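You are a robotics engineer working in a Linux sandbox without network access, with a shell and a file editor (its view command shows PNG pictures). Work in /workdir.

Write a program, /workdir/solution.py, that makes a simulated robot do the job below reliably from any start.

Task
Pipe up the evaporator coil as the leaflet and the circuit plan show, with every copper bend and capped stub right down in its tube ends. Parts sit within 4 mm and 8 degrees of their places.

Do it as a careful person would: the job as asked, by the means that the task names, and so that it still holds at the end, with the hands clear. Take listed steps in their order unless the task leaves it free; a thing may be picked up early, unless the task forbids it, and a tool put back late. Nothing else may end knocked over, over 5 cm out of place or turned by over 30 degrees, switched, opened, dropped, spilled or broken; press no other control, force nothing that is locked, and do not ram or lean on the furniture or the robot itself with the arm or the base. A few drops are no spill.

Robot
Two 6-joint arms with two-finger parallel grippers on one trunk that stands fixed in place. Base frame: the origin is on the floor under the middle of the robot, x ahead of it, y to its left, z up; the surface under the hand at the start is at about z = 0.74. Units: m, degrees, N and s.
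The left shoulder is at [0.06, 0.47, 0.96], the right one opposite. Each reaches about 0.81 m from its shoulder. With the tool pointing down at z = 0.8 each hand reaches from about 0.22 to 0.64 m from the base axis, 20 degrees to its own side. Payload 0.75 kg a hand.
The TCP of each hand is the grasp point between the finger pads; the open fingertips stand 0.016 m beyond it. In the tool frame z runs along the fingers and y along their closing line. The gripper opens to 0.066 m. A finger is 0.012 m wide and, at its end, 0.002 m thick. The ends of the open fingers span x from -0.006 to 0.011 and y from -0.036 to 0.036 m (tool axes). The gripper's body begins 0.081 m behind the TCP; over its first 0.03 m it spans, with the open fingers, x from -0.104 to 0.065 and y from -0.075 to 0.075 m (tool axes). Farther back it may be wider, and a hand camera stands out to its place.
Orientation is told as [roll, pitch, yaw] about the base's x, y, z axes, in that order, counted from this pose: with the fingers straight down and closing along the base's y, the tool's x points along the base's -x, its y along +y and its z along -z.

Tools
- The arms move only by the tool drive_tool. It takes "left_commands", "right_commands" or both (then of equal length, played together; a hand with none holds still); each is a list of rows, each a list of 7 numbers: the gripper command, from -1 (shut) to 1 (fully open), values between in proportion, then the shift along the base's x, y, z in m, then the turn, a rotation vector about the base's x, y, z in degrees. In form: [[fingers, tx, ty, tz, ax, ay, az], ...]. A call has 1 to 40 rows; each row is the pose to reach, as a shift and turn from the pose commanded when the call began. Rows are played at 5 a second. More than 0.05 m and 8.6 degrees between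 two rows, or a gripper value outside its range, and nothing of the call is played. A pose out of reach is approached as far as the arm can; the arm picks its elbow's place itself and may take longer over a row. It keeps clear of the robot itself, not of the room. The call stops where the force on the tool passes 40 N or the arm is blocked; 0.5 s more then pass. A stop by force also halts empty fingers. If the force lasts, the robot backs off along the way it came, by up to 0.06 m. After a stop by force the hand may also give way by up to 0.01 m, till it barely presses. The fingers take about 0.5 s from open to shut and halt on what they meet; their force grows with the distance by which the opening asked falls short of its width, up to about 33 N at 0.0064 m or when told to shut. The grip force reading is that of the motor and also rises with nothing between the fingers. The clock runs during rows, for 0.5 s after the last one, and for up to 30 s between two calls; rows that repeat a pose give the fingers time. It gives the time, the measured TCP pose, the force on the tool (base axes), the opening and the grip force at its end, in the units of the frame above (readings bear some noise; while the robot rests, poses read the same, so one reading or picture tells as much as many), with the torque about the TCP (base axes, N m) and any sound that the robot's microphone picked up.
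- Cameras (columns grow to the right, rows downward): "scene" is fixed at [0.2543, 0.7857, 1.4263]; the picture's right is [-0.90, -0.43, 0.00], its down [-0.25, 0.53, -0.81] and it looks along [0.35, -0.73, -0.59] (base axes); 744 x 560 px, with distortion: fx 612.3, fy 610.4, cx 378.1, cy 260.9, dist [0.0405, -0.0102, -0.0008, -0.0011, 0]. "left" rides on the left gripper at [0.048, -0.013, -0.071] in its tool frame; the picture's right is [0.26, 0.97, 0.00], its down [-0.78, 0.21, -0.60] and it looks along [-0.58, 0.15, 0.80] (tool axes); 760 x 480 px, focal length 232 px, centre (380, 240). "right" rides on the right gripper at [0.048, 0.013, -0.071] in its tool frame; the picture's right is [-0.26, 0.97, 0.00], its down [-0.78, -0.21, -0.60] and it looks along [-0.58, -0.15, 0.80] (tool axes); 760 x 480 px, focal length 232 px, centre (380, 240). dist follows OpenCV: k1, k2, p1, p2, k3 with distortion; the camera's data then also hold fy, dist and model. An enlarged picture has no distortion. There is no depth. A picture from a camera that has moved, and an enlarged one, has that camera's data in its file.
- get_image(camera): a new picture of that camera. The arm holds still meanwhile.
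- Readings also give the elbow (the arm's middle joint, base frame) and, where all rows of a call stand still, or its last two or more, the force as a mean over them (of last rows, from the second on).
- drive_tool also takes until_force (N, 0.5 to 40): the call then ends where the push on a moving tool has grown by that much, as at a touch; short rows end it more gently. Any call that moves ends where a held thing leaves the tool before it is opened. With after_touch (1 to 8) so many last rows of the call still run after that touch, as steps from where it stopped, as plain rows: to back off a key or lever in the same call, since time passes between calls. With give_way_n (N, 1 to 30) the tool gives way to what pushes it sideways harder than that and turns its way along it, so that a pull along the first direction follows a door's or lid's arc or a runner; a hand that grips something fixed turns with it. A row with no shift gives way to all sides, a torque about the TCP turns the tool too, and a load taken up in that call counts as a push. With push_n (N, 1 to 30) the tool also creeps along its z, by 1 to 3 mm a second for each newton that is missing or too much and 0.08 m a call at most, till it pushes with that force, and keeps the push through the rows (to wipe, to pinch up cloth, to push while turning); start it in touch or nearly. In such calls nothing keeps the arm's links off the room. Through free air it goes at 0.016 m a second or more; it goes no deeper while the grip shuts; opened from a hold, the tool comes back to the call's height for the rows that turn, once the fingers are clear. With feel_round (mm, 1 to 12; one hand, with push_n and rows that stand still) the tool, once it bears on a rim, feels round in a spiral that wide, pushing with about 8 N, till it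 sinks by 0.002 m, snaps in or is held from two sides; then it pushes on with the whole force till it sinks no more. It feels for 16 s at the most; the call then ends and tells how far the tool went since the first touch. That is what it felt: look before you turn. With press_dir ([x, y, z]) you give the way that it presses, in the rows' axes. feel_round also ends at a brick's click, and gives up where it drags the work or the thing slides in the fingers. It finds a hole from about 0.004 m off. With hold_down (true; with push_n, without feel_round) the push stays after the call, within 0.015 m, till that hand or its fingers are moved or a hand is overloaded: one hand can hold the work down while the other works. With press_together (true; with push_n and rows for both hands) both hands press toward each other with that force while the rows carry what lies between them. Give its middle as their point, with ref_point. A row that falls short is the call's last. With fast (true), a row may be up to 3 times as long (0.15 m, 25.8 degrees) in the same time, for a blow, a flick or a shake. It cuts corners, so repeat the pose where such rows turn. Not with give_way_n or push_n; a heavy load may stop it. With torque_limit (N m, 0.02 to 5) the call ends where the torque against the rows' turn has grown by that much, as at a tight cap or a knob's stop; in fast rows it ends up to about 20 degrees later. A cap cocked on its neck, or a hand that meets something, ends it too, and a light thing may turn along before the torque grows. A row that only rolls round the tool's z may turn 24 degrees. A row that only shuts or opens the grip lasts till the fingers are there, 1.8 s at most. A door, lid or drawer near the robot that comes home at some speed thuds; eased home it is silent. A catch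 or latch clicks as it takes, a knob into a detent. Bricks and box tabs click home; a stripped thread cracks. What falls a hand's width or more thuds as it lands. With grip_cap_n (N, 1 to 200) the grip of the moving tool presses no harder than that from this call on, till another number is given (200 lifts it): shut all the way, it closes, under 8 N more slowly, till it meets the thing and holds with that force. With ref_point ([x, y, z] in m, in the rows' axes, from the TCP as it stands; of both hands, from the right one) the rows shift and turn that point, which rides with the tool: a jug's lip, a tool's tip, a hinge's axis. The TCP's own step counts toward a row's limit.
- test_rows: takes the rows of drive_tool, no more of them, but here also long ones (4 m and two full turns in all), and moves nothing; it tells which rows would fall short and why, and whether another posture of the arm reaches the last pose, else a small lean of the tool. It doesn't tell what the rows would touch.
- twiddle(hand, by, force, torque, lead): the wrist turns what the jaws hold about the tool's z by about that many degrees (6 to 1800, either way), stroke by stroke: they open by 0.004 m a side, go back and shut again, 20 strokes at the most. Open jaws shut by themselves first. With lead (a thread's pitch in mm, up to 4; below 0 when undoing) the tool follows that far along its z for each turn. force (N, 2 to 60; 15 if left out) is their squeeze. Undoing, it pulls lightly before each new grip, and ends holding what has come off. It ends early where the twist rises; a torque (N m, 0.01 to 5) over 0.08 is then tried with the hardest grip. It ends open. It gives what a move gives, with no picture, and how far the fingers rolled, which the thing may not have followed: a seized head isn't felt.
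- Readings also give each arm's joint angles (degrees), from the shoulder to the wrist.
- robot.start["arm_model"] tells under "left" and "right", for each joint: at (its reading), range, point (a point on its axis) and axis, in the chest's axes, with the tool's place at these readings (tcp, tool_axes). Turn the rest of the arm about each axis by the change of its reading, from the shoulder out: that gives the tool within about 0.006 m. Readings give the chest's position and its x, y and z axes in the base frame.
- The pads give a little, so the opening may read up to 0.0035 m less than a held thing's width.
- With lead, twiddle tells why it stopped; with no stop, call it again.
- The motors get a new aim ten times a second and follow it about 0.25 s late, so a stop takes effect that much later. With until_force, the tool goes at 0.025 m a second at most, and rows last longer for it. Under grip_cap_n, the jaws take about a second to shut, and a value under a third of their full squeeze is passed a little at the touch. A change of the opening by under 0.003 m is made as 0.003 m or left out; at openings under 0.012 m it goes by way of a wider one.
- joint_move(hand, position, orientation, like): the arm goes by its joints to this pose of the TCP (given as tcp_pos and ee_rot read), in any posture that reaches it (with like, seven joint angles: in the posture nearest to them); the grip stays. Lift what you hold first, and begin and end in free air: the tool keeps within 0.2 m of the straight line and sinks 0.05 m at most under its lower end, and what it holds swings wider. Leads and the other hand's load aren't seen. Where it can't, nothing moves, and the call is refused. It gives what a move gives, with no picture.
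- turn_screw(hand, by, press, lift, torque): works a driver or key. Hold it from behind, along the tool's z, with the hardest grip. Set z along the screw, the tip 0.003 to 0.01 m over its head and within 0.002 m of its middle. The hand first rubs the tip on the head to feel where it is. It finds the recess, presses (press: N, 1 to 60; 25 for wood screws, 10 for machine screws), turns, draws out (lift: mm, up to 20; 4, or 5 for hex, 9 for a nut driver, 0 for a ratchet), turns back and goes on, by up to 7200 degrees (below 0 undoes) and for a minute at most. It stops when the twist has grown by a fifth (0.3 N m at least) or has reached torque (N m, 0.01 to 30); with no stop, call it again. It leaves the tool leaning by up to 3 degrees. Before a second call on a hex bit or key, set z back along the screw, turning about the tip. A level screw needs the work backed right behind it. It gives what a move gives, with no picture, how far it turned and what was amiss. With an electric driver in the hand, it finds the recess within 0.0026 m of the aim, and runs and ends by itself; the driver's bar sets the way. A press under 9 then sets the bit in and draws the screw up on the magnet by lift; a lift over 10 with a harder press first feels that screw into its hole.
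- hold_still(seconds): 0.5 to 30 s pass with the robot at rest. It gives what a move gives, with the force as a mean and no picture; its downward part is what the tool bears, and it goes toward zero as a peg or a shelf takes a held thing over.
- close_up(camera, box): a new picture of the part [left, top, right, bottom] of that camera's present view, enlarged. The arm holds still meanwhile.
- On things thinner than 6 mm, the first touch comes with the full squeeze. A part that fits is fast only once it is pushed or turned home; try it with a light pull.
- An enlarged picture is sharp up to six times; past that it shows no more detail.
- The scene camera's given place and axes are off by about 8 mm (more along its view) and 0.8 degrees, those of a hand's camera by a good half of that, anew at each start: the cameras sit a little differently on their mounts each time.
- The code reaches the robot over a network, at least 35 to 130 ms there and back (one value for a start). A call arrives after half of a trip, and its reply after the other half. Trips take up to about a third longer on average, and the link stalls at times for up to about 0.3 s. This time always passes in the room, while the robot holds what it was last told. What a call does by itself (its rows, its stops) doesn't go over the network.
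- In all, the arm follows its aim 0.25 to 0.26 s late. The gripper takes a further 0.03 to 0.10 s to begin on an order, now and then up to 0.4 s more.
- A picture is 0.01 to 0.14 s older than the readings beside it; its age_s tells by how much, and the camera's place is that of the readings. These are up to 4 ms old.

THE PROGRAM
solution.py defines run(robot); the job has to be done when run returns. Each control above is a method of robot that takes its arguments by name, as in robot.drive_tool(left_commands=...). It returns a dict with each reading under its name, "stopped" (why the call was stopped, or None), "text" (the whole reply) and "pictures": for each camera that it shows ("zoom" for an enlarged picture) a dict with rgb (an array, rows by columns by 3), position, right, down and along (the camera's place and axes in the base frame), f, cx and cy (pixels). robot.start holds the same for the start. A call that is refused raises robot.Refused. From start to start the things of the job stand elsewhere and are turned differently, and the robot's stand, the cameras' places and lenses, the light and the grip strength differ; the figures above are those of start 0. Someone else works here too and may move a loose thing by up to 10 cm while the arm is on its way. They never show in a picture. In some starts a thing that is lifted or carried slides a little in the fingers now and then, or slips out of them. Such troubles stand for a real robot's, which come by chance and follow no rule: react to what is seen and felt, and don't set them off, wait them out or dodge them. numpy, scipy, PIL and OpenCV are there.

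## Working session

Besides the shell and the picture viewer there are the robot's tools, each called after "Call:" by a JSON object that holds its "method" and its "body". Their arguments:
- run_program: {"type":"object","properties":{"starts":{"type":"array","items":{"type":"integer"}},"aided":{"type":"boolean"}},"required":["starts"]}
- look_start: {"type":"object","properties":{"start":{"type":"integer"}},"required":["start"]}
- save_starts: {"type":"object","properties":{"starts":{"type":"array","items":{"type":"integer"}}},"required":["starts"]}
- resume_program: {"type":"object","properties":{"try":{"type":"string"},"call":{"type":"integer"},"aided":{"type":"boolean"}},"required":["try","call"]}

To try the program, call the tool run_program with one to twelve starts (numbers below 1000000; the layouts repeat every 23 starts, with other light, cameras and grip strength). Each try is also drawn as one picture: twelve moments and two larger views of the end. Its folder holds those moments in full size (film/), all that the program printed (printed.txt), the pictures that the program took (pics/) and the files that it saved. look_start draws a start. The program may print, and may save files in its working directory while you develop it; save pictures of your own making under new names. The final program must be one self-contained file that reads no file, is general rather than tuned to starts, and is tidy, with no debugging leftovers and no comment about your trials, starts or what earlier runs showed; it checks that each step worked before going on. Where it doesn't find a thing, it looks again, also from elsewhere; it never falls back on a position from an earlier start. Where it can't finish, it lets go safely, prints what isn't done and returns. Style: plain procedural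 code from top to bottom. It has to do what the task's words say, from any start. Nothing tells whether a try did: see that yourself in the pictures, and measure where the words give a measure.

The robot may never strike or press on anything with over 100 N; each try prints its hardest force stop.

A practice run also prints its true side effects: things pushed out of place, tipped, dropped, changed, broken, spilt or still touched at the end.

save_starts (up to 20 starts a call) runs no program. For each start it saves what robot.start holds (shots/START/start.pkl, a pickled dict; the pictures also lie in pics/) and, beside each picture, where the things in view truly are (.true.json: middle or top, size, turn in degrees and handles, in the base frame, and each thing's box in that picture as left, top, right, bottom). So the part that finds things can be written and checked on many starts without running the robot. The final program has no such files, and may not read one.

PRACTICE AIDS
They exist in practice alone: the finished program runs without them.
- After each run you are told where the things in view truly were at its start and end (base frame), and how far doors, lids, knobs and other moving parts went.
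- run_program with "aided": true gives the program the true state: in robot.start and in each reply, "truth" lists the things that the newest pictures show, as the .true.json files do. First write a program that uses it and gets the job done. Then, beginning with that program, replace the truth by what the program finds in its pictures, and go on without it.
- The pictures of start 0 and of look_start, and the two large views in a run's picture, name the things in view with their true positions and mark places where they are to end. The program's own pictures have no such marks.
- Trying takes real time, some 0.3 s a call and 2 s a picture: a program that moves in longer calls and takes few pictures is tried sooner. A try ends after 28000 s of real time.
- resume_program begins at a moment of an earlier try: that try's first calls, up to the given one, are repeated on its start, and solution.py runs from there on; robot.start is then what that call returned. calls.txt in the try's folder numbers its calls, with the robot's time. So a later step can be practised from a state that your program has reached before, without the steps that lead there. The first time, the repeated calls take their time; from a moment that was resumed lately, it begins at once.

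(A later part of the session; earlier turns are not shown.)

```bash
cd /workdir && cat src/30_vision.py src/40_arm.py
```

```text
# ---------------------------------------------------------------- pictures

def hues(image):
    """Red over green and green over blue, as logarithms, which shade leaves alone."""
    log = np.log(image + 8)
    return log[..., 0] - log[..., 1], log[..., 1] - log[..., 2]


def white_balance(picture):
    """Gains that give the blue-grey table top the same colour in every camera."""
    image = cv2.blur(picture["rgb"].astype(np.float32), (5, 5))
    a, b = hues(image)
    table = (a < -0.03) & (b < -0.02) & (a > -0.35) & (b > -0.35) & (image[..., 1] > 70)
    gain = np.array([125, 142, 160]) / np.median(image[table], 0) if table.sum() > 2000 else np.ones(3)
    return (gain / gain.mean()).astype(np.float32)


def given_pose(picture):
    axes = np.array([picture["right"], picture["down"], picture["along"]]).T
    return pose(Rotation.from_matrix(axes).as_matrix(), picture["position"])


def view_of(picture, gain, T):
    """A picture seen from the pose T, with how much each pixel is like each colour."""
    rgb, f, cx, cy = picture["rgb"], picture["f"], picture["cx"], picture["cy"]
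    if "dist" in picture:
        lens, ideal = (np.array([[f, 0, cx], [0, fy, cy], [0, 0, 1]]) for fy in (picture["fy"], f))
        rgb = cv2.undistort(rgb, lens, np.array(picture["dist"], float), None, ideal)
    image = cv2.GaussianBlur(rgb.astype(np.float32) * gain, (0, 0), 0.7)
    a, b = hues(cv2.GaussianBlur(image, (0, 0), 0.6))
    rust, light = a - 0.5 * b, image.max(2)
    red = ramp(a - 1.5 * b, 0.35, 0.5) * ramp(a, 0.45, 0.6) * np.maximum(ramp(light, 90, 120), ramp(b, 0.25, 0.1))
    copper = ramp(rust, 0.08, 0.18) * ramp(a + b, 0.15, 0.3) * ramp(light, 25, 45) * (1 - red)
    square = np.ones((9, 9), np.uint8)
    glint = cv2.morphologyEx(ramp(light, 205, 235), cv2.MORPH_TOPHAT, square)
    copper = np.maximum(copper, glint * cv2.dilate(copper, square))
    like = dict(red=red, copper=copper, blue=ramp(-a - b, 0.5, 0.7),
                yellow=ramp(b - a, 0.2, 0.4) * ramp(light, 90, 130),
                wood=ramp(a + b, 0.3, 0.5) * ramp(rust, -0.2, -0.1) * ramp(rust, 0.22, 0.14) * ramp(light, 60, 90),
                finger=ramp(light, 80, 60) * ramp(a, -0.1, -0.03) * (1 - copper))
    return dict(T=T, f=f, centre=np.array([cx, cy]) - 0.5, image=image, like=like, doubt=0.002)


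def project(view, points):
    local = apply(inv(view["T"]), points)
    return view["f"] * local[..., :2] / np.maximum(local[..., 2:], 1e-3) + view["centre"], local[..., 2]


def sample(image, pixels):
    flat = pixels.reshape(-1, 2)
    padded = np.r_[flat, np.zeros((1000 - len(flat) % 1000, 2))].astype(np.float32).reshape(-1, 1000, 2)
    values = cv2.remap(image, padded, None, cv2.INTER_LINEAR).reshape(-1, *image.shape[2:])
    return values[:len(flat)].reshape(pixels.shape[:-1] + image.shape[2:])


def paint(view, bodies):
    """A picture of the number (from 1) of the (thing, body) pair that each pixel should show."""
    labels = np.zeros(view["arms"].shape, np.uint8)
    pieces = []
    for number, (thing, body) in enumerate(bodies, 1):
        rings = apply(thing["T"], body["rings"])
        pixels, depth = project(view, rings)
        if depth.min() < 0.01 or (pixels.max((0, 1)) < 0).any() or (pixels.min((0, 1)) > labels.shape[::-1]).any():
            continue
        far = norm((rings[1:] + rings[:-1]).mean(1) / 2 - view["T"][:3, 3]) + 10 * ("radii" not in body)
        corners = np.round(pixels * 16).astype(np.int32)
        pieces += [(far[k], number, corners[k:k + 2].reshape(-1, 2)) for k in range(len(far))]
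    for _, number, corners in sorted(pieces, key=lambda piece: -piece[0]):
        cv2.fillConvexPoly(labels, cv2.convexHull(corners), number, 8, 4)
    return labels


def outline(body, T, eye):
    """Points and directions on a body's sharp edges and on its flanks as seen from the eye."""
    points, tangents = [body["edge"]], [body["tangent"]]
    if "radii" in body:
        length = norm(np.diff(body["centres"], axis=0))
        at = np.concatenate([k + (np.arange(n) + 0.5) / n for k, n in enumerate(np.round(length / 0.002))])
        k, share = at.astype(int), at[:, None] % 1
        centre, axis, radius = (x[k] * (1 - share) + x[k + 1] * share
                                for x in (body["centres"], body["axes"], body["radii"][:, None]))
        slope = (np.diff(body["radii"])[k] / length[k])[:, None]
        sight = apply(inv(T), eye) - centre
        height = (sight * axis).sum(1, keepdims=True)
        sight -= height * axis
        cos = (radius + slope * height) / np.maximum(norm(sight)[:, None], 1e-6)
        seen = np.abs(cos[:, 0]) < 0.95
        for side in (1, -1):
            out = cos * unit(sight) + side * np.sqrt(np.clip(1 - cos ** 2, 0, 1)) * unit(np.cross(axis, sight))
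            points.append((centre + radius * out)[seen])
            tangents.append((axis + slope * out)[seen])
    return apply(T, np.vstack(points)), np.vstack(tangents) @ T[:3, :3].T


def behind_coil(eye, points):
    eye, points = (apply(inv(coil["T"]), x) for x in (eye, points))
    crossing = (np.array(COIL_BOX)[:, None] - eye) / (points - eye + 1e-9)
    enter, leave = crossing.min(0).max(1), crossing.max(0).min(1)
    return (enter < leave) & (enter > 0) & (enter < 0.98)


def contour(view, group):
    """Where the group's things should stand out in the picture against another colour."""
    bodies = [(thing, body) for thing in group + [t for t in things() if not among(t, group)]
              for body in SHAPES[thing["kind"]]]
    labels = paint(view, bodies)
    colours = np.array([""] + [body["colour"] for _, body in bodies])
    points, tangents, own = [], [], []
    for number, (thing, body) in enumerate(bodies, 1):
        if among(thing, group) and body["colour"] != "brass":
            X, along = outline(body, thing["T"], view["T"][:3, 3])
            shown = X[:, 2] > thing.get("sunk_to", 0)
            points.append(X[shown]), tangents.append(along[shown]), own.append(np.full(shown.sum(), number))
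    points, tangents, own = np.vstack(points), np.vstack(tangents), np.concatenate(own)
    pixels, depth = project(view, points)
    normal = unit(project(view, points + 1e-4 * tangents)[0] - pixels)[:, ::-1] * [1, -1]
    size = np.array(labels.shape[::-1])

    def label(offset):
        column, row = np.round(pixels + offset * normal).clip(0, size - 1).astype(int).T
        return labels[row, column]

    normal[label(2.5) == own] *= -1
    keep = ((depth > 0.02) & (pixels > 4).all(1) & (pixels < size - 5).all(1) & (label(-1.5) == own)
            & (colours[label(1.5)] != colours[own]) & (colours[label(3)] != colours[own])
            & (depth < sample(view["arms"], pixels)) & ~behind_coil(view["T"][:3, 3], points))
    found = dict(points=points, pixels=pixels, normal=normal, depth=depth, colour=colours[own])
    return {name: values[keep] for name, values in found.items()}


def edges(view, group, reach):
    """For the group's contour points, how many pixels away the picture's edge lies, within reach m."""
    found = contour(view, group)
    found["reach"] = np.clip(reach * view["f"] / found["depth"], 1.5, 25)
    widest = np.ceil(found["reach"].max(initial=2)) + 4
    offsets = np.arange(-widest, widest + 0.1, 0.5)
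    lines = found["pixels"][:, None] + offsets[:, None] * found["normal"][:, None]
    profile, finger = sample(view["image"], lines), sample(view["like"]["finger"], lines)
    like = np.zeros_like(finger)
    for colour in set(found["colour"]):
        like[found["colour"] == colour] = sample(view["like"][colour], lines[found["colour"] == colour])
    slope, offsets = norm(profile[:, 2:] - profile[:, :-2])[:, 4:-4], offsets[5:-5]
    score = (slope ** 0.3 * (slope > 3) * np.clip(like[:, :-10] - like[:, 10:], 0, 1) * (1 - finger[:, 10:])
             * np.exp(-0.5 * (offsets / found["reach"][:, None]) ** 2))[:, 1:-1]
    score *= (slope[:, 1:-1] >= slope[:, :-2]) & (slope[:, 1:-1] > slope[:, 2:])
    best = score.argmax(1) + 1
    before, peak, after = (slope[np.arange(len(best)), best + k] for k in (-1, 0, 1))
    found["offset"] = offsets[best] + 0.25 * (before - after) / np.minimum(before - 2 * peak + after, -1e-6) + 0.25
    matched = score.max(1) > 0.5
    hidden = finger[:, np.array([-6, 6]) + finger.shape[1] // 2].max(1) > 0.5
    return {name: values[matched] for name, values in found.items()}, int((matched | ~hidden).sum())


def sensitivity(view, found, frame):
    """Pixels that each contour point moves along its normal, per shift and turn in the frame."""
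    local, normal = apply(inv(view["T"]), found["points"]), found["normal"]
    pull = np.c_[normal, -(normal * local[:, :2]).sum(1) / local[:, 2]] * view["f"] / local[:, 2:]
    pull = pull @ view["T"][:3, :3].T @ frame[:3, :3]
    return np.c_[pull, np.cross(apply(inv(frame), found["points"]), pull)]


def search(views, group, frame, sigma):
    """The shift and turn, roughly, that lays the group best on its colours."""
    contours = []
    for view in views:
        found = contour(view, group)
        some = rng.permutation(len(found["points"]))[:250]
        contours.append({name: values[some] for name, values in found.items()})
    mean, cover = np.zeros(6), np.diag(sigma ** 2)
    for margin in np.linspace(0.005, 0.0025, 5):
        steps = np.r_[[mean], rng.multivariate_normal(mean, cover, 1000)]
        score = -0.5 * ((steps / sigma) ** 2).sum(1)
        for view, found in zip(views, contours):
            pixels = project(view, apply(motion_in(frame, steps), found["points"]))[0]
            out = found["normal"] * (margin * view["f"] / found["depth"])[:, None]
            for colour in set(found["colour"]):
                inner, outer = (sample(view["like"][colour], (pixels + side * out)[:, found["colour"] == colour])
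                                for side in (-1, 1))
                score += (inner * (1 - outer)).sum(1)
        best = steps[np.argsort(-score)[:40]]
        mean, cover = best[:5].mean(0), 1.3 * np.cov(best.T) + 0.003 * np.diag(sigma ** 2)
    return best[0]


def match(views, group, frame, sigma, rough=False, move_camera=False):
    """Moves the group (or else the camera) till its contour lies on the pictures' edges.

    sigma tells how far it may be off in the frame. Several views may also shift by their doubt.
    Returns how many contour points agree in the end, what share of those in sight that is,
    and the covariance of the result.
    """
    def move(step):
        moved = motion_in(frame, step[:6])
        for item in views if move_camera else group:
            item["T"] = (inv(moved) if move_camera else moved) @ item["T"]
        for view, slip in zip(views, step[6:].reshape(-1, 3)):
            view["T"] = shift(-frame[:3, :3] @ slip) @ view["T"]

    doubts = np.repeat([view["doubt"] if len(views) > 1 else 1e-6 for view in views], 3)
    total, prior = np.zeros(6 + len(doubts)), np.diag(1 / np.r_[sigma, doubts] ** 2)
    if rough:
        total[:6] = search(views, group, frame, sigma)
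        move(total)
    for reach in (0.003, 0.002, 0.001, 0.001):
        found, in_sight = zip(*(edges(view, group, reach) for view in views))
        each = [sensitivity(view, one, frame) for view, one in zip(views, found)]
        rows = np.c_[np.vstack(each), block_diag(*(one[:, :3] for one in each))]
        offset, reach_px = (np.concatenate([one[name] for one in found]) for name in ("offset", "reach"))
        noise = np.concatenate([np.hypot(0.9, 0.00025 * view["f"] / one["depth"]) for view, one in zip(views, found)])
        scale, step = np.maximum(0.8, reach_px / 3), np.zeros_like(total)
        for power in (1, 1, 2, 2, 2, 2):
            weighted = rows.T / noise ** 2 / (1 + ((offset - rows @ step) / scale) ** 2) ** power
            cover = inv(weighted @ rows + prior)
            step = cover @ (weighted @ offset - prior @ total)
        move(step)
        total = total + step
    agree = int((np.abs(offset - rows @ step) < 1.5 * scale).sum())
    return dict(count=agree, share=agree / max(sum(in_sight), 1), cover=cover)


def merit(result):
    """Contour points that agree, less half of those that are in sight and don't."""
    return result["count"] * (1.5 - 0.5 / max(result["share"], 0.05))


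def best_match(views, group, guesses):
    """Matches from each guess (pose of the group's first thing, frame, sigma) till one fits well.

    The first guess is tried as it is and then with a search; the best result is kept.
    """
    items, tries = group + views, []
    before = [item["T"] for item in items]
    for number, (T, frame, sigma) in enumerate(guesses[:1] + guesses):
        for item, old in zip(items, before):
            item["T"] = T @ inv(before[0]) @ old if among(item, group) else old
        tries.append((match(views, group, frame, sigma, rough=number > 0), [item["T"] for item in items]))
        if tries[-1][0]["share"] > 0.8 and tries[-1][0]["count"] > 40:
            break
    result, poses = max(tries, key=lambda one: merit(one[0]))
    for item, T in zip(items, poses):
        item["T"] = T
    return result


# ---------------------------------------------------------------- the arms

UPPER, KINK, FORE, HAND = np.hypot(0.3, 0.05955), np.arctan2(0.05955, 0.3), 0.3, 0.1997
TOOL_DOWN = np.diag([-1.0, 1.0, -1.0])
LOWEST = np.radians([-120, -70, 29, -125, 14, -165])
HIGHEST = np.radians([120, 66, 150, 125, 120, 165])
WIDE, SHUT = 0.066, 0.0
# How far an arm may be from its readings: its base, its camera's mount,
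# the zero of each joint, and how each joint yields per N m of load.
ERROR_SIGMA = np.r_[spread([0.03, 0.03, 0.004], [0.4, 0.4, 2]), spread(0.005, 0.5),
                    np.radians([0.7, 0.7, 0.7, 2.5, 2.5, 2.5, 0.01, 0.1, 0.1, 0.6, 0.6, 0.6])]


def shoulder(hand):
    return np.array([0.06, 0.47 * SIDE[hand], 0.96])


def about(axis, angle):
    return turn(np.multiply.outer(angle, np.eye(3)[axis]))


def forward(hand, q):
    """The tool's pose, the elbow's and wrist's places, and gravity's torque on each joint."""
    waist = about(2, q[..., 0])
    upper, fore = waist @ about(1, q[..., 1] + KINK), waist @ about(1, q[..., 1] + q[..., 2])
    rolled = fore @ about(2, q[..., 3])
    axes = rolled @ about(1, q[..., 4]) @ about(2, q[..., 5])
    elbow = shoulder(hand) + UPPER * upper[..., 2]
    wrist = elbow + FORE * fore[..., 2]
    on_wrist = axes[..., 2] - 0.05 * axes[..., 0]
    on_elbow = on_wrist + 3.3 * fore[..., 2]
    on_shoulder = on_elbow + 5 * upper[..., 2]
    hinges = np.stack([waist[..., 2], waist[..., 1], waist[..., 1], fore[..., 2], rolled[..., 1], axes[..., 2]], -2)
    levers = np.stack([on_shoulder, on_shoulder, on_elbow, on_wrist, on_wrist, on_wrist], -2)
    return pose(axes, wrist + HAND * axes[..., 2]), elbow, wrist, -np.cross(hinges, levers)[..., 2]


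def backward(hand, T):
    wrist = T[..., :3, 3] - HAND * T[..., :3, 2] - shoulder(hand)
    reach = norm(wrist)
    lean, heading = np.arccos(wrist[..., 2] / reach), np.arctan2(wrist[..., 1], wrist[..., 0])
    inner = np.arccos(np.clip((reach ** 2 + UPPER ** 2 - FORE ** 2) / (2 * reach * UPPER), -1, 1))
    outer = np.arccos(np.clip((reach ** 2 - UPPER ** 2 + FORE ** 2) / (2 * reach * FORE), -1, 1))
    W = (about(2, heading) @ about(1, lean + outer)).swapaxes(-1, -2) @ T[..., :3, :3]
    return np.stack([heading, lean - inner - KINK, inner + outer + KINK, np.arctan2(W[..., 1, 2], W[..., 0, 2]),
                     np.arccos(np.clip(W[..., 2, 2], -1, 1)), np.arctan2(W[..., 2, 1], -W[..., 2, 0])], -1)


def base(hand, errors=None):
    return motion((arms[hand]["errors"] if errors is None else errors)[:6], np.array([0.55, 0, 0.9]))


def modelled_tool(hand, q, errors):
    return base(hand, errors) @ forward(hand, q + errors[12:18] + errors[18:] * forward(hand, q)[3])[0]


def mount(hand, errors=None):
    return arms[hand]["mount"] @ motion((arms[hand]["errors"] if errors is None else errors)[6:12])


def tool(hand, q=None):
    """Where the tool truly is at the joint readings q, or now."""
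    arm = arms[hand]
    return arm["fix"] @ modelled_tool(hand, arm["q"] if q is None else q, arm["errors"])


def joints(hand, T):
    """The joint readings at which the tool truly is at T."""
    errors = arms[hand]["errors"]
    q = backward(hand, inv(arms[hand]["fix"] @ base(hand)) @ T)
    return q - errors[12:18] - errors[18:] * forward(hand, q)[3]


def calibrate(hand):
    """Fits the arm's errors to all the places from which its camera has seen the coil."""
    arm = arms[hand]
    q, seen, weight = (np.array(column) for column in zip(*arm["sightings"]))

    def misfit(errors):
        off = difference(modelled_tool(hand, q, errors) @ mount(hand, errors), seen)
        return np.einsum("nij,nj->ni", weight, off)

    for _ in range(3):
        off = misfit(arm["errors"])
        slopes = np.stack([(misfit(arm["errors"] + d) - off) / 1e-3 for d in 1e-3 * np.diag(ERROR_SIGMA)], -1)
        trust = 1 / np.sqrt(1 + (off ** 2).sum(1, keepdims=True) / 25)
        rows = np.r_[(slopes * trust[..., None]).reshape(-1, 24), np.eye(24)]
        wanted = np.r_[(off * trust).ravel(), arm["errors"] / ERROR_SIGMA]
        arm["errors"] = arm["errors"] - ERROR_SIGMA * np.linalg.lstsq(rows, wanted, rcond=None)[0]


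def read_pose(reply, hand):
    axes = Rotation.from_euler("xyz", reply[hand + "_ee_rot"], degrees=True).as_matrix() @ TOOL_DOWN
    return pose(axes, reply[hand + "_tcp_pos"])


def carry_along():
    for hand, arm in arms.items():
        if arm["holds"] is not None:
            arm["holds"]["T"] = tool(hand) @ arm["holds"]["grip"]


def take_readings(reply):
    for hand, arm in arms.items():
        arm["q"], arm["opening"] = backward(hand, read_pose(reply, hand)), reply[hand + "_opening"]
    carry_along()


def holder():
    return next((hand for hand, arm in arms.items() if arm["holds"] is not None), None)


def lose(part):
    """Forgets a part that is no longer where it was."""
    last_seen.append(middle(part))
    parts[:] = [other for other in parts if other is not part]
    for arm in arms.values():
        if arm["holds"] is part:
            arm["holds"] = None


def set_up(robot):
    for name, picture in robot.start["pictures"].items():
        cameras[name] = dict(gain=white_balance(picture), picture=picture, T=given_pose(picture))
    for hand in SIDE:
        T = read_pose(robot.start, hand)
        arms[hand] = dict(mount=inv(T) @ cameras[hand]["T"], errors=np.zeros(24), fix=np.eye(4), sightings=[],
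                          way=np.zeros(6), doubt=0.5, asked=WIDE, holds=None)
    take_readings(robot.start)
    for hand, arm in arms.items():
        arm["command"] = forward(hand, arm["q"] - lag(hand, arm["q"], arm["way"]))[0]


# The joints sag under their load and trail their command by their friction.
SAG = np.radians([0, 0.198, 0.155, 0.53, 0.3, 0])
FRICTION = np.radians([0.286, 0.129, 0.424, 0.118, 0.108, 0.23])
FRICTION_PER_LOAD = np.radians([0, 0.091, 0, 0, 0, 0])
SCATTER = np.radians([0.06, 0.08, 0.1, 0.2, 0.17, 0.2])


def lag(hand, q, way):
    """Reading less command, for joints that last turned the given way (1 or -1)."""
    load = forward(hand, q)[3]
    return SAG * load - way * (FRICTION + FRICTION_PER_LOAD * np.abs(load))


def play(robot, hand, commands):
    """Sends the commanded poses as rows."""
    arm = arms[hand]
    for first in range(0, len(commands), 22):
        steps = difference(commands[first:first + 22], arm["command"])
        rows = np.c_[np.full(len(steps), arm["asked"] / 0.033 - 1), steps[:, :3], np.degrees(steps[:, 3:])]
        reply = robot.drive_tool(**{hand + "_commands": rows.tolist()})
        take_readings(reply)
        arm["command"] = commands[first:first + 22][-1]
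        if reply["stopped"]:
            arm["command"], arm["doubt"] = forward(hand, arm["q"] - lag(hand, arm["q"], 0))[0], 1
        if arm["holds"] is not None and arm["opening"] < 0.005:
            lose(arm["holds"])
            raise Setback("a part slipped out of the fingers")
        if reply["stopped"]:
            raise Setback(f"the {hand} arm was stopped: {reply['stopped']}")


def follow(robot, hand, path, touching=False):
    """Takes the joints along a path of readings, one row for each."""
    arm = arms[hand]
    start, ways = arm["q"], []
    for k in range(len(path)):
        ahead = path[min(k + 2, len(path) - 1)] - (path[k - 1] if k else start)
        arm["way"] = np.where(np.abs(ahead) > SCATTER, np.sign(ahead), arm["way"])
        ways.append(arm["way"])
    path, ways = np.vstack([start, path]), np.vstack([0.8 * ways[0], ways])
    commands = np.concatenate([[arm["command"]], forward(hand, path - lag(hand, path, ways))[0]])
    rows = []
    for a, b in zip(commands, commands[1:]):
        step = difference(b, a)
        rows.extend(line(a, b, int(max(norm(step[:3]) / 0.045, norm(step[3:]) / np.radians(6.5))) + 1))
    play(robot, hand, np.array(rows))
    if not touching:
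        # The robot doesn't tell its commanded pose, so the reckoned one is trimmed by the readings.
        surprise = difference(forward(hand, arm["q"])[0], forward(hand, path[-1])[0])
        arm["command"] = motion(arm["doubt"] * surprise, arm["command"][:3, 3]) @ arm["command"]
        arm["doubt"] = max(0.25, arm["doubt"] / 2)


def line(start, goal, count):
    shares = np.linspace(0, 1, count + 1)[1:, None]
    step = difference(goal, start)
    return pose(turn(shares * step[3:]) @ start[:3, :3], start[:3, 3] + shares * step[:3])


def move(robot, hand, goal, stride=0.008, touching=False):
    """Moves the tool along a straight line, by about stride for each row."""
    step = difference(goal, tool(hand))
    count = int((norm(step[:3]) + 0.1 * norm(step[3:])) / stride) + 1
    follow(robot, hand, joints(hand, line(tool(hand), goal, count)), touching)


def settle(robot, hand, goal, within):
    """Moves till the tool is within those distances of the goal, along the goal's axes."""
    for _ in range(4):
        if (np.abs(apply(inv(goal), tool(hand)[:3, 3])) < within).all():
            return
        move(robot, hand, goal, 0.005)


def press(robot, hand, goal, force):
    """Aims the joints so far beyond the goal that the tool bears straight down with about that force."""
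    arm, q = arms[hand], joints(hand, goal)
    lever = (forward(hand, q + 1e-4 * np.eye(6))[0][:, 2, 3] - forward(hand, q)[0][2, 3]) / 1e-4
    arm["way"] = np.clip((joints(hand, raised(goal, -0.003)) - arm["q"]) / SCATTER, -1, 1) * (force > 0)
    end = q - lag(hand, q, arm["way"]) - SAG * lever * force
    play(robot, hand, forward(hand, np.linspace(backward(hand, arm["command"]), end, 6)[1:])[0])


def set_fingers(robot, hand, opening):
    arms[hand]["asked"] = opening
    play(robot, hand, np.array([arms[hand]["command"]] * 2))
```

```bash
cd /workdir && cat src/50_plan.py src/60_look.py
```

```text
# ---------------------------------------------------------------- keeping clear

PARKED = np.radians([0, -30, 115, 0, 70, 0])
TABLE_BOX = ([-2, -2, 0], [2, 2, TABLE])
PLATFORM_BOX = ([-1, -1, 0], [0.175, 1, 0.838])
# Cross-sections of a finger in mm: z, then x from and to, then y from and to beyond the opening.
FINGER = [(14, 0, 9, 0, 3), (10, -3, 10, 0.5, 4.5), (4, -6, 11, 1, 7), (-4, -9, 13, 2, 10), (-13, -13, 14, 3, 14),
          (-25, -18, 16, 4, 20), (-40, -24, 22, 5, 26), (-54, -30, 28, 6, 28), (-70, -21, 20, 7, 28)]


def hand_balls(hand, opening):
    """Balls (x, y, z, radius) in the tool's frame that fill the hand and its camera."""
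    balls = [(x, side * (500 * opening + (y0 + y1) / 2), z, (y1 - y0) / 2)
             for side in (1, -1) for z, x0, x1, y0, y1 in FINGER
             for x in np.linspace(x0 + (y1 - y0) / 2, x1 - (y1 - y0) / 2, 3)]
    balls += [(x, y, z, 10) for x in (-12, 8) for z in (-86, -97) for y in np.linspace(-67, 67, 9)]
    balls += [(x, y * SIDE[hand], z, r) for x, y, z, r in ((52, -14, -81, 14), (36, -10, -84, 7), (24, -6, -86, 7))]
    balls += [(x, 0, z, r) for x, z, r in ((22, -100, 14), (-30, -97, 14), (-88, -116, 32), (-55, -125, 14),
                                           (-10, -122, 32), (0, -160, 40), (0, -200, 40))]
    return np.array(balls) / 1000


def arm_balls(hand, T, opening=None, load=None):
    """Centres and radii of balls that fill the arm, and a part at the poses load, for tool poses T."""
    balls = hand_balls(hand, max(arms[hand]["opening"], arms[hand]["asked"]) if opening is None else opening)
    _, elbow, wrist, _ = forward(hand, backward(hand, inv(base(hand)) @ T))
    links = [wrist + share * (elbow - wrist) for share in np.linspace(0.15, 1, 7)]
    links += [elbow + share * (shoulder(hand) - elbow) for share in np.linspace(0.2, 1, 5)]
    centres = [apply(T, balls[:, :3]), apply(base(hand), np.stack(links, -2))]
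    radii = [balls[:, 3], np.full(len(links), 0.04)]
    if load is not None:
        centres.append(apply(T @ load["grip"], beads(load["kind"])))
        radii.append(np.full(len(beads(load["kind"])), TUBE))
    return np.concatenate(centres, -2), np.concatenate(radii)


def trees(centres, radii):
    """Balls sorted by their size, ready for finding the nearest."""
    sizes = np.array([0.002, 0.004, TUBE, 0.008, 0.011, 0.015, 0.033, 0.041])
    group = np.searchsorted(sizes, radii)
    return [(cKDTree(centres[group == k]), sizes[k]) for k in set(group)]


def obstacles(without=None, arm=None):
    """Balls and boxes that fill all but one part, and an arm given as (hand, tool pose)."""
    rims = GRID.reshape(-1, 1, 3) + [[x, y, -0.006] for x, y in ((0.003, 0), (-0.003, 0), (0, 0.003), (0, -0.003))]
    points = [apply(coil["T"], rims.reshape(-1, 3))]
    points += [apply(part["T"], beads(part["kind"])) for part in parts if part is not without]
    balls = [(cKDTree(np.vstack(points)), TUBE)] + (trees(*arm_balls(*arm)) if arm else [])
    boxes = [(coil["T"], COIL_BOX), (coil["T"], STAND_BOX), (np.eye(4), TABLE_BOX)]
    return balls, boxes + [(block["T"], BLOCK_BOX) for block in blocks]


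def surroundings(hand):
    return obstacles(arms[hand]["holds"], (OTHER[hand], tool(OTHER[hand])))


def distance(points, around):
    balls, boxes = around
    return np.min([tree.query(points, distance_upper_bound=0.1)[0] - radius for tree, radius in balls]
                  + [inside_box(points, T, box) for T, box in boxes], 0)


def clearance(hand, T, around, opening=None, load=None):
    centres, radii = arm_balls(hand, T, opening, load)
    platform = inside_box(centres, base(hand), PLATFORM_BOX)
    return (np.minimum(distance(centres, around), platform) - radii).min(-1)


def strain(hand, T):
    """0 where the arm takes a pose with ease, more near its limits and infinite beyond them."""
    q = joints(hand, T)
    room = np.minimum(q - LOWEST, HIGHEST - q)
    return np.where(room.min(-1) > 0, (ramp(room, np.radians(20), 0) ** 2).sum(-1), np.inf)


def through(waypoints):
    """Joint readings along straight legs between waypoints, easing in and out."""
    weights = np.array([0.8, 0.7, 0.6, 0.45, 0.45, 0.35])
    marks = np.r_[0, np.cumsum(norm(np.diff(waypoints, axis=0) * weights))]
    time = np.linspace(0, 1, int(marks[-1] / 0.04) + 4)[1:]
    done = marks[-1] * (time - 0.12 * np.sin(2 * np.pi * time) * min(1, 0.4 / max(marks[-1], 1e-6)))
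    return np.array([np.interp(done, marks, joint) for joint in np.transpose(waypoints)]).T


def route(hand, goal):
    """A path of joint readings from here to the goal that keeps clear, or None."""
    around, load = surroundings(hand), arms[hand]["holds"]
    ends = np.array([tool(hand), goal])
    at_ends = clearance(hand, ends, around, load=load)

    def is_clear(waypoints):
        path = through(waypoints)
        T = tool(hand, np.r_[path, (path + np.r_[waypoints[:1], path[:-1]]) / 2])
        from_ends = norm(T[:, None, :3, 3] - ends[:, :3, 3])
        needed = np.minimum(0.025, (np.minimum(0.6 * at_ends, at_ends) - 0.001 + 0.15 * from_ends).min(1))
        return (clearance(hand, T, around, load=load) > needed).all()

    first, last = arms[hand]["q"], joints(hand, goal)
    if is_clear([first, last]):
        return through([first, last])
    back = unit((shoulder(hand) - ends[:, :3, 3]) * [1, 1, 0])
    for attempt in range(80):
        rise, retreat = rng.uniform(0, 0.06 + 0.002 * attempt, (2, 2, 1))
        vias = shift(rise * UP + retreat * back + rng.normal(0, 0.0006 * attempt, (2, 3))) @ ends
        vias[:, 2, 3] = np.maximum(vias[:, 2, 3], rng.uniform(0.85, 1.03))
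        waypoints = [first, *joints(hand, vias).clip(LOWEST, HIGHEST), last]
        if is_clear(waypoints):
            return through(waypoints)
    return None


def travel(robot, hand, goals):
    """Takes the tool to the first of the goals to which a clear way is found; returns that one."""
    arms[hand]["fix"] = np.eye(4)
    for goal in goals:
        path = route(hand, goal)
        if path is not None:
            follow(robot, hand, path)
            return goal
    raise Setback(f"no clear way for the {hand} arm")


def park(robot, hand):
    if norm(arms[hand]["q"] - PARKED) > 0.1:
        arms[hand]["fix"] = np.eye(4)
        travel(robot, hand, [tool(hand, PARKED)])


def vantages(hand, point, near, far, count=1000):
    """Tool poses within reach and in the clear from which the hand's camera has the point in view."""
    sight = unit(rng.normal(size=(count, 3)) * [1, 1, 0.5] - UP + 0.5 * unit(point - shoulder(hand)))
    y = unit(np.cross(sight, UP) + rng.normal(0, 0.35, (count, 3)))
    y = unit(y - sight * (y * sight).sum(1, keepdims=True))
    axes = np.stack([np.cross(-y, sight), -y, sight], -1) @ about(1, np.radians(12))
    T = pose(axes, point - sight * rng.uniform(near, far, (count, 1)) - axes @ mount(hand)[:3, 3])
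    T = T[(strain(hand, T) < 0.5) & (sight[:, 2] < -0.5) & (np.abs(joints(hand, T)[:, 3::2]) < [1.0, 1.3]).all(1)]
    return T[clearance(hand, T, surroundings(hand), WIDE) > 0.04] if len(T) else T


# ---------------------------------------------------------------- looking

READING_SIGMA = spread(0.0004, 0.12)


def camera_pose(camera):
    return tool(camera) @ mount(camera) if camera in arms else cameras[camera]["T"]


def arm_depths(view, shape, poses):
    """A picture of how far from the camera each pixel meets an arm, with the tools at these poses."""
    angle = np.linspace(0, 2 * np.pi, 12, endpoint=False)
    depths, pieces, finger = np.full(shape, 9, np.float32), [], 3 * len(FINGER)
    for hand, T in poses.items():
        centres, radii = arm_balls(hand, T, arms[hand]["opening"])
        pixels, depth = project(view, centres)
        rims = pixels[:, None] + np.c_[np.cos(angle), np.sin(angle)] * (radii * view["f"] / depth)[:, None, None]
        joined = [slice(first + k, first + k + 6) for first in (0, finger) for k in range(0, finger - 3, 3)]
        for some in joined + [slice(k, k + 1) for k in range(2 * finger, len(radii))]:
            if (depth[some] > 2 * radii[some] + 0.005).all():
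                pieces.append((depth[some].mean(), rims[some].reshape(-1, 2).astype(np.int32)))
    for depth, corners in sorted(pieces, key=lambda piece: -piece[0]):
        cv2.fillConvexPoly(depths, cv2.convexHull(corners), depth)
    return depths


def photo(robot, camera, at=None, size=0.2):
    """A view from a camera; with at, an enlarged one that is about size m high there."""
    whole = cameras[camera]["picture"]
    if at is None:
        reply = robot.get_image(camera=camera)
    else:
        lens = dict(T=camera_pose(camera), f=whole["f"], centre=np.array([whole["cx"], whole["cy"]]))
        pixel, depth = project(lens, at)
        full = np.array(whole["rgb"].shape[1::-1])
        half = full / 2 * np.clip(size * whole["f"] / max(depth, 0.01) / full[1], 1 / 6, 1)
        middle = pixel.clip(half, full - half)
        reply = robot.close_up(camera=camera, box=[int(x) for x in (*(middle - half), *(middle + half))])
    view = view_of(reply["pictures"][camera if at is None else "zoom"], cameras[camera]["gain"], camera_pose(camera))
    view["arms"] = arm_depths(view, view["image"].shape[:2], {hand: tool(hand) for hand in SIDE})
    return view


def landmarks():
    return [coil] + [part for part in parts if part.get("ends")]


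def align(view, frame, sigma, rough=False):
    return match([view], landmarks(), frame, sigma, rough, move_camera=True)


def align_from_afar(view, sigma):
    """Finds a camera's pose from a rough one, trying the grid's neighbouring fits too."""
    frame, fine = shift(coil["T"][:3, 3]), spread(0.005, 1.5)
    best = align(view, frame, sigma, rough=True)
    for _ in range(3):
        start = view["T"]
        for row, column in ((1, 0), (-1, 0), (0, 1), (0, -1)):
            trial = dict(view, T=shift(coil["T"][:3, :3] @ [row * PITCH, column * PITCH, 0]) @ start)
            result = align(trial, frame, fine, rough=True)
            if merit(result) > merit(best) + 10:
                best, view["T"] = result, trial["T"]
        if view["T"] is start:
            break
    return align(view, frame, fine)


def trust(hand, view):
    """Takes the pose of a view from the hand's camera as the truth about the hand."""
    arms[hand]["fix"] = view["T"] @ inv(camera_pose(hand)) @ arms[hand]["fix"]


def look(robot, hand, at=None, size=0.18):
    """A view from a hand's camera, whose pose is set right by the coil where that is in sight."""
    arm, view = arms[hand], photo(robot, hand, at, size)
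    expected, known = view["T"], len(arm["sightings"])
    frame = shift((coil["T"] if known < 4 else tool(hand))[:3, 3])
    if known == 0:
        result = align_from_afar(view, spread(0.025, 2.5))
    elif known < 4:
        result = align(view, frame, spread(0.007, 1.2), rough=True)
    else:
        result = align(view, frame, spread(0.0015, 0.35))
        if result["share"] < 0.6 and result["count"] > 60:
            view["T"] = expected
            result = align(view, frame, spread(0.003, 0.7), rough=True)
    if result["count"] < 50 or result["share"] < 0.5:
        return dict(view, T=expected)
    if result["count"] > 150 and all(norm(arm["q"] - q) > 0.2 for q, _, _ in arm["sightings"]):
        lever = np.eye(6)
        lever[:3, 3:] = np.cross(view["T"][:3, 3] - frame[:3, 3], np.eye(3))
        cover = 3 * lever @ result["cover"][:6, :6] @ lever.T + np.diag(READING_SIGMA ** 2)
        arm["sightings"].append((arm["q"], view["T"], inv(np.linalg.cholesky(cover))))
        calibrate(hand)
    trust(hand, view)
    carry_along()
    return dict(view, doubt=0.0004)


def new_vantage(robot, hand, point, near, far, used):
    """Moves the hand to see the point, in a posture unlike the used ones; tells whether it can."""
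    T = vantages(hand, point, near, far)
    if len(T):
        q = joints(hand, T)
        novelty = np.min([norm(q - other) for other in used], 0) if used else T[:, 2, 3] * 5 - norm(q[:, 3:6:2])
        travel(robot, hand, T[np.argsort(-novelty)[:8]])
        used.append(arms[hand]["q"])
    return len(T) > 0


def insight(hand, poses, part):
    """What the hand's camera would tell of the part's pose, with the tools at these poses."""
    view = dict(T=poses[hand] @ mount(hand), f=1, centre=0)
    pixel, depth = project(view, middle(part))
    view.update(f=2500 * depth, centre=150 - 2500 * depth * pixel)
    view["arms"] = arm_depths(view, (300, 300), poses)
    rows = sensitivity(view, contour(view, [part]), part["T"])
    return rows.T @ rows


def watch(robot, hand, part, T):
    """Puts the hand where its camera will best see the part, when the other hand holds that at T."""
    now, part["T"] = part["T"], T
    poses = {OTHER[hand]: T @ inv(part["grip"])}
    known = np.diag(spread(0.003, 5) ** -2) + 0.1 * insight(OTHER[hand], poses, part)
    places = vantages(hand, middle(part), 0.17, 0.55, 3000)[:80]
    blur = [np.diag(inv(known + insight(hand, {**poses, hand: place}, part)))[:5] @ [1, 1, 1, 0.002, 0.002]
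            * (0.3 + norm(place[:3, 3] - T[:3, 3])) for place in places]
    part["T"] = now
    travel(robot, hand, places[np.argsort(blur)[:8]])


def measure(robot, part, home=None):
    """Finds the pose of a part with both hands' cameras. It is in a hand, at home, or in between."""
    hand, guesses = holder(), []
    views = {camera: look(robot, camera, None if camera == hand else middle(part)) for camera in SIDE}
    if home is not None:
        guesses.append((home, home, spread([0.001, 0.001, 0.005], [4, 4, 1.5])))
    if hand:
        guesses.insert(0, (part["T"], tool(hand), spread([0.003, 0.002, 0.003], [4, 5, 4])))
        guesses.append((part["T"], tool(hand), spread([0.01, 0.003, 0.01], [6, 15, 6])))
    before = part["T"]
    result = best_match(list(views.values()), [part], guesses)
    if result["count"] < 30 or result["share"] < 0.5:
        part["T"] = before
        raise Setback("the part can't be made out")
    for camera, view in views.items():
        trust(camera, view)
    if hand:
        part["grip"] = inv(tool(hand)) @ part["T"]
```

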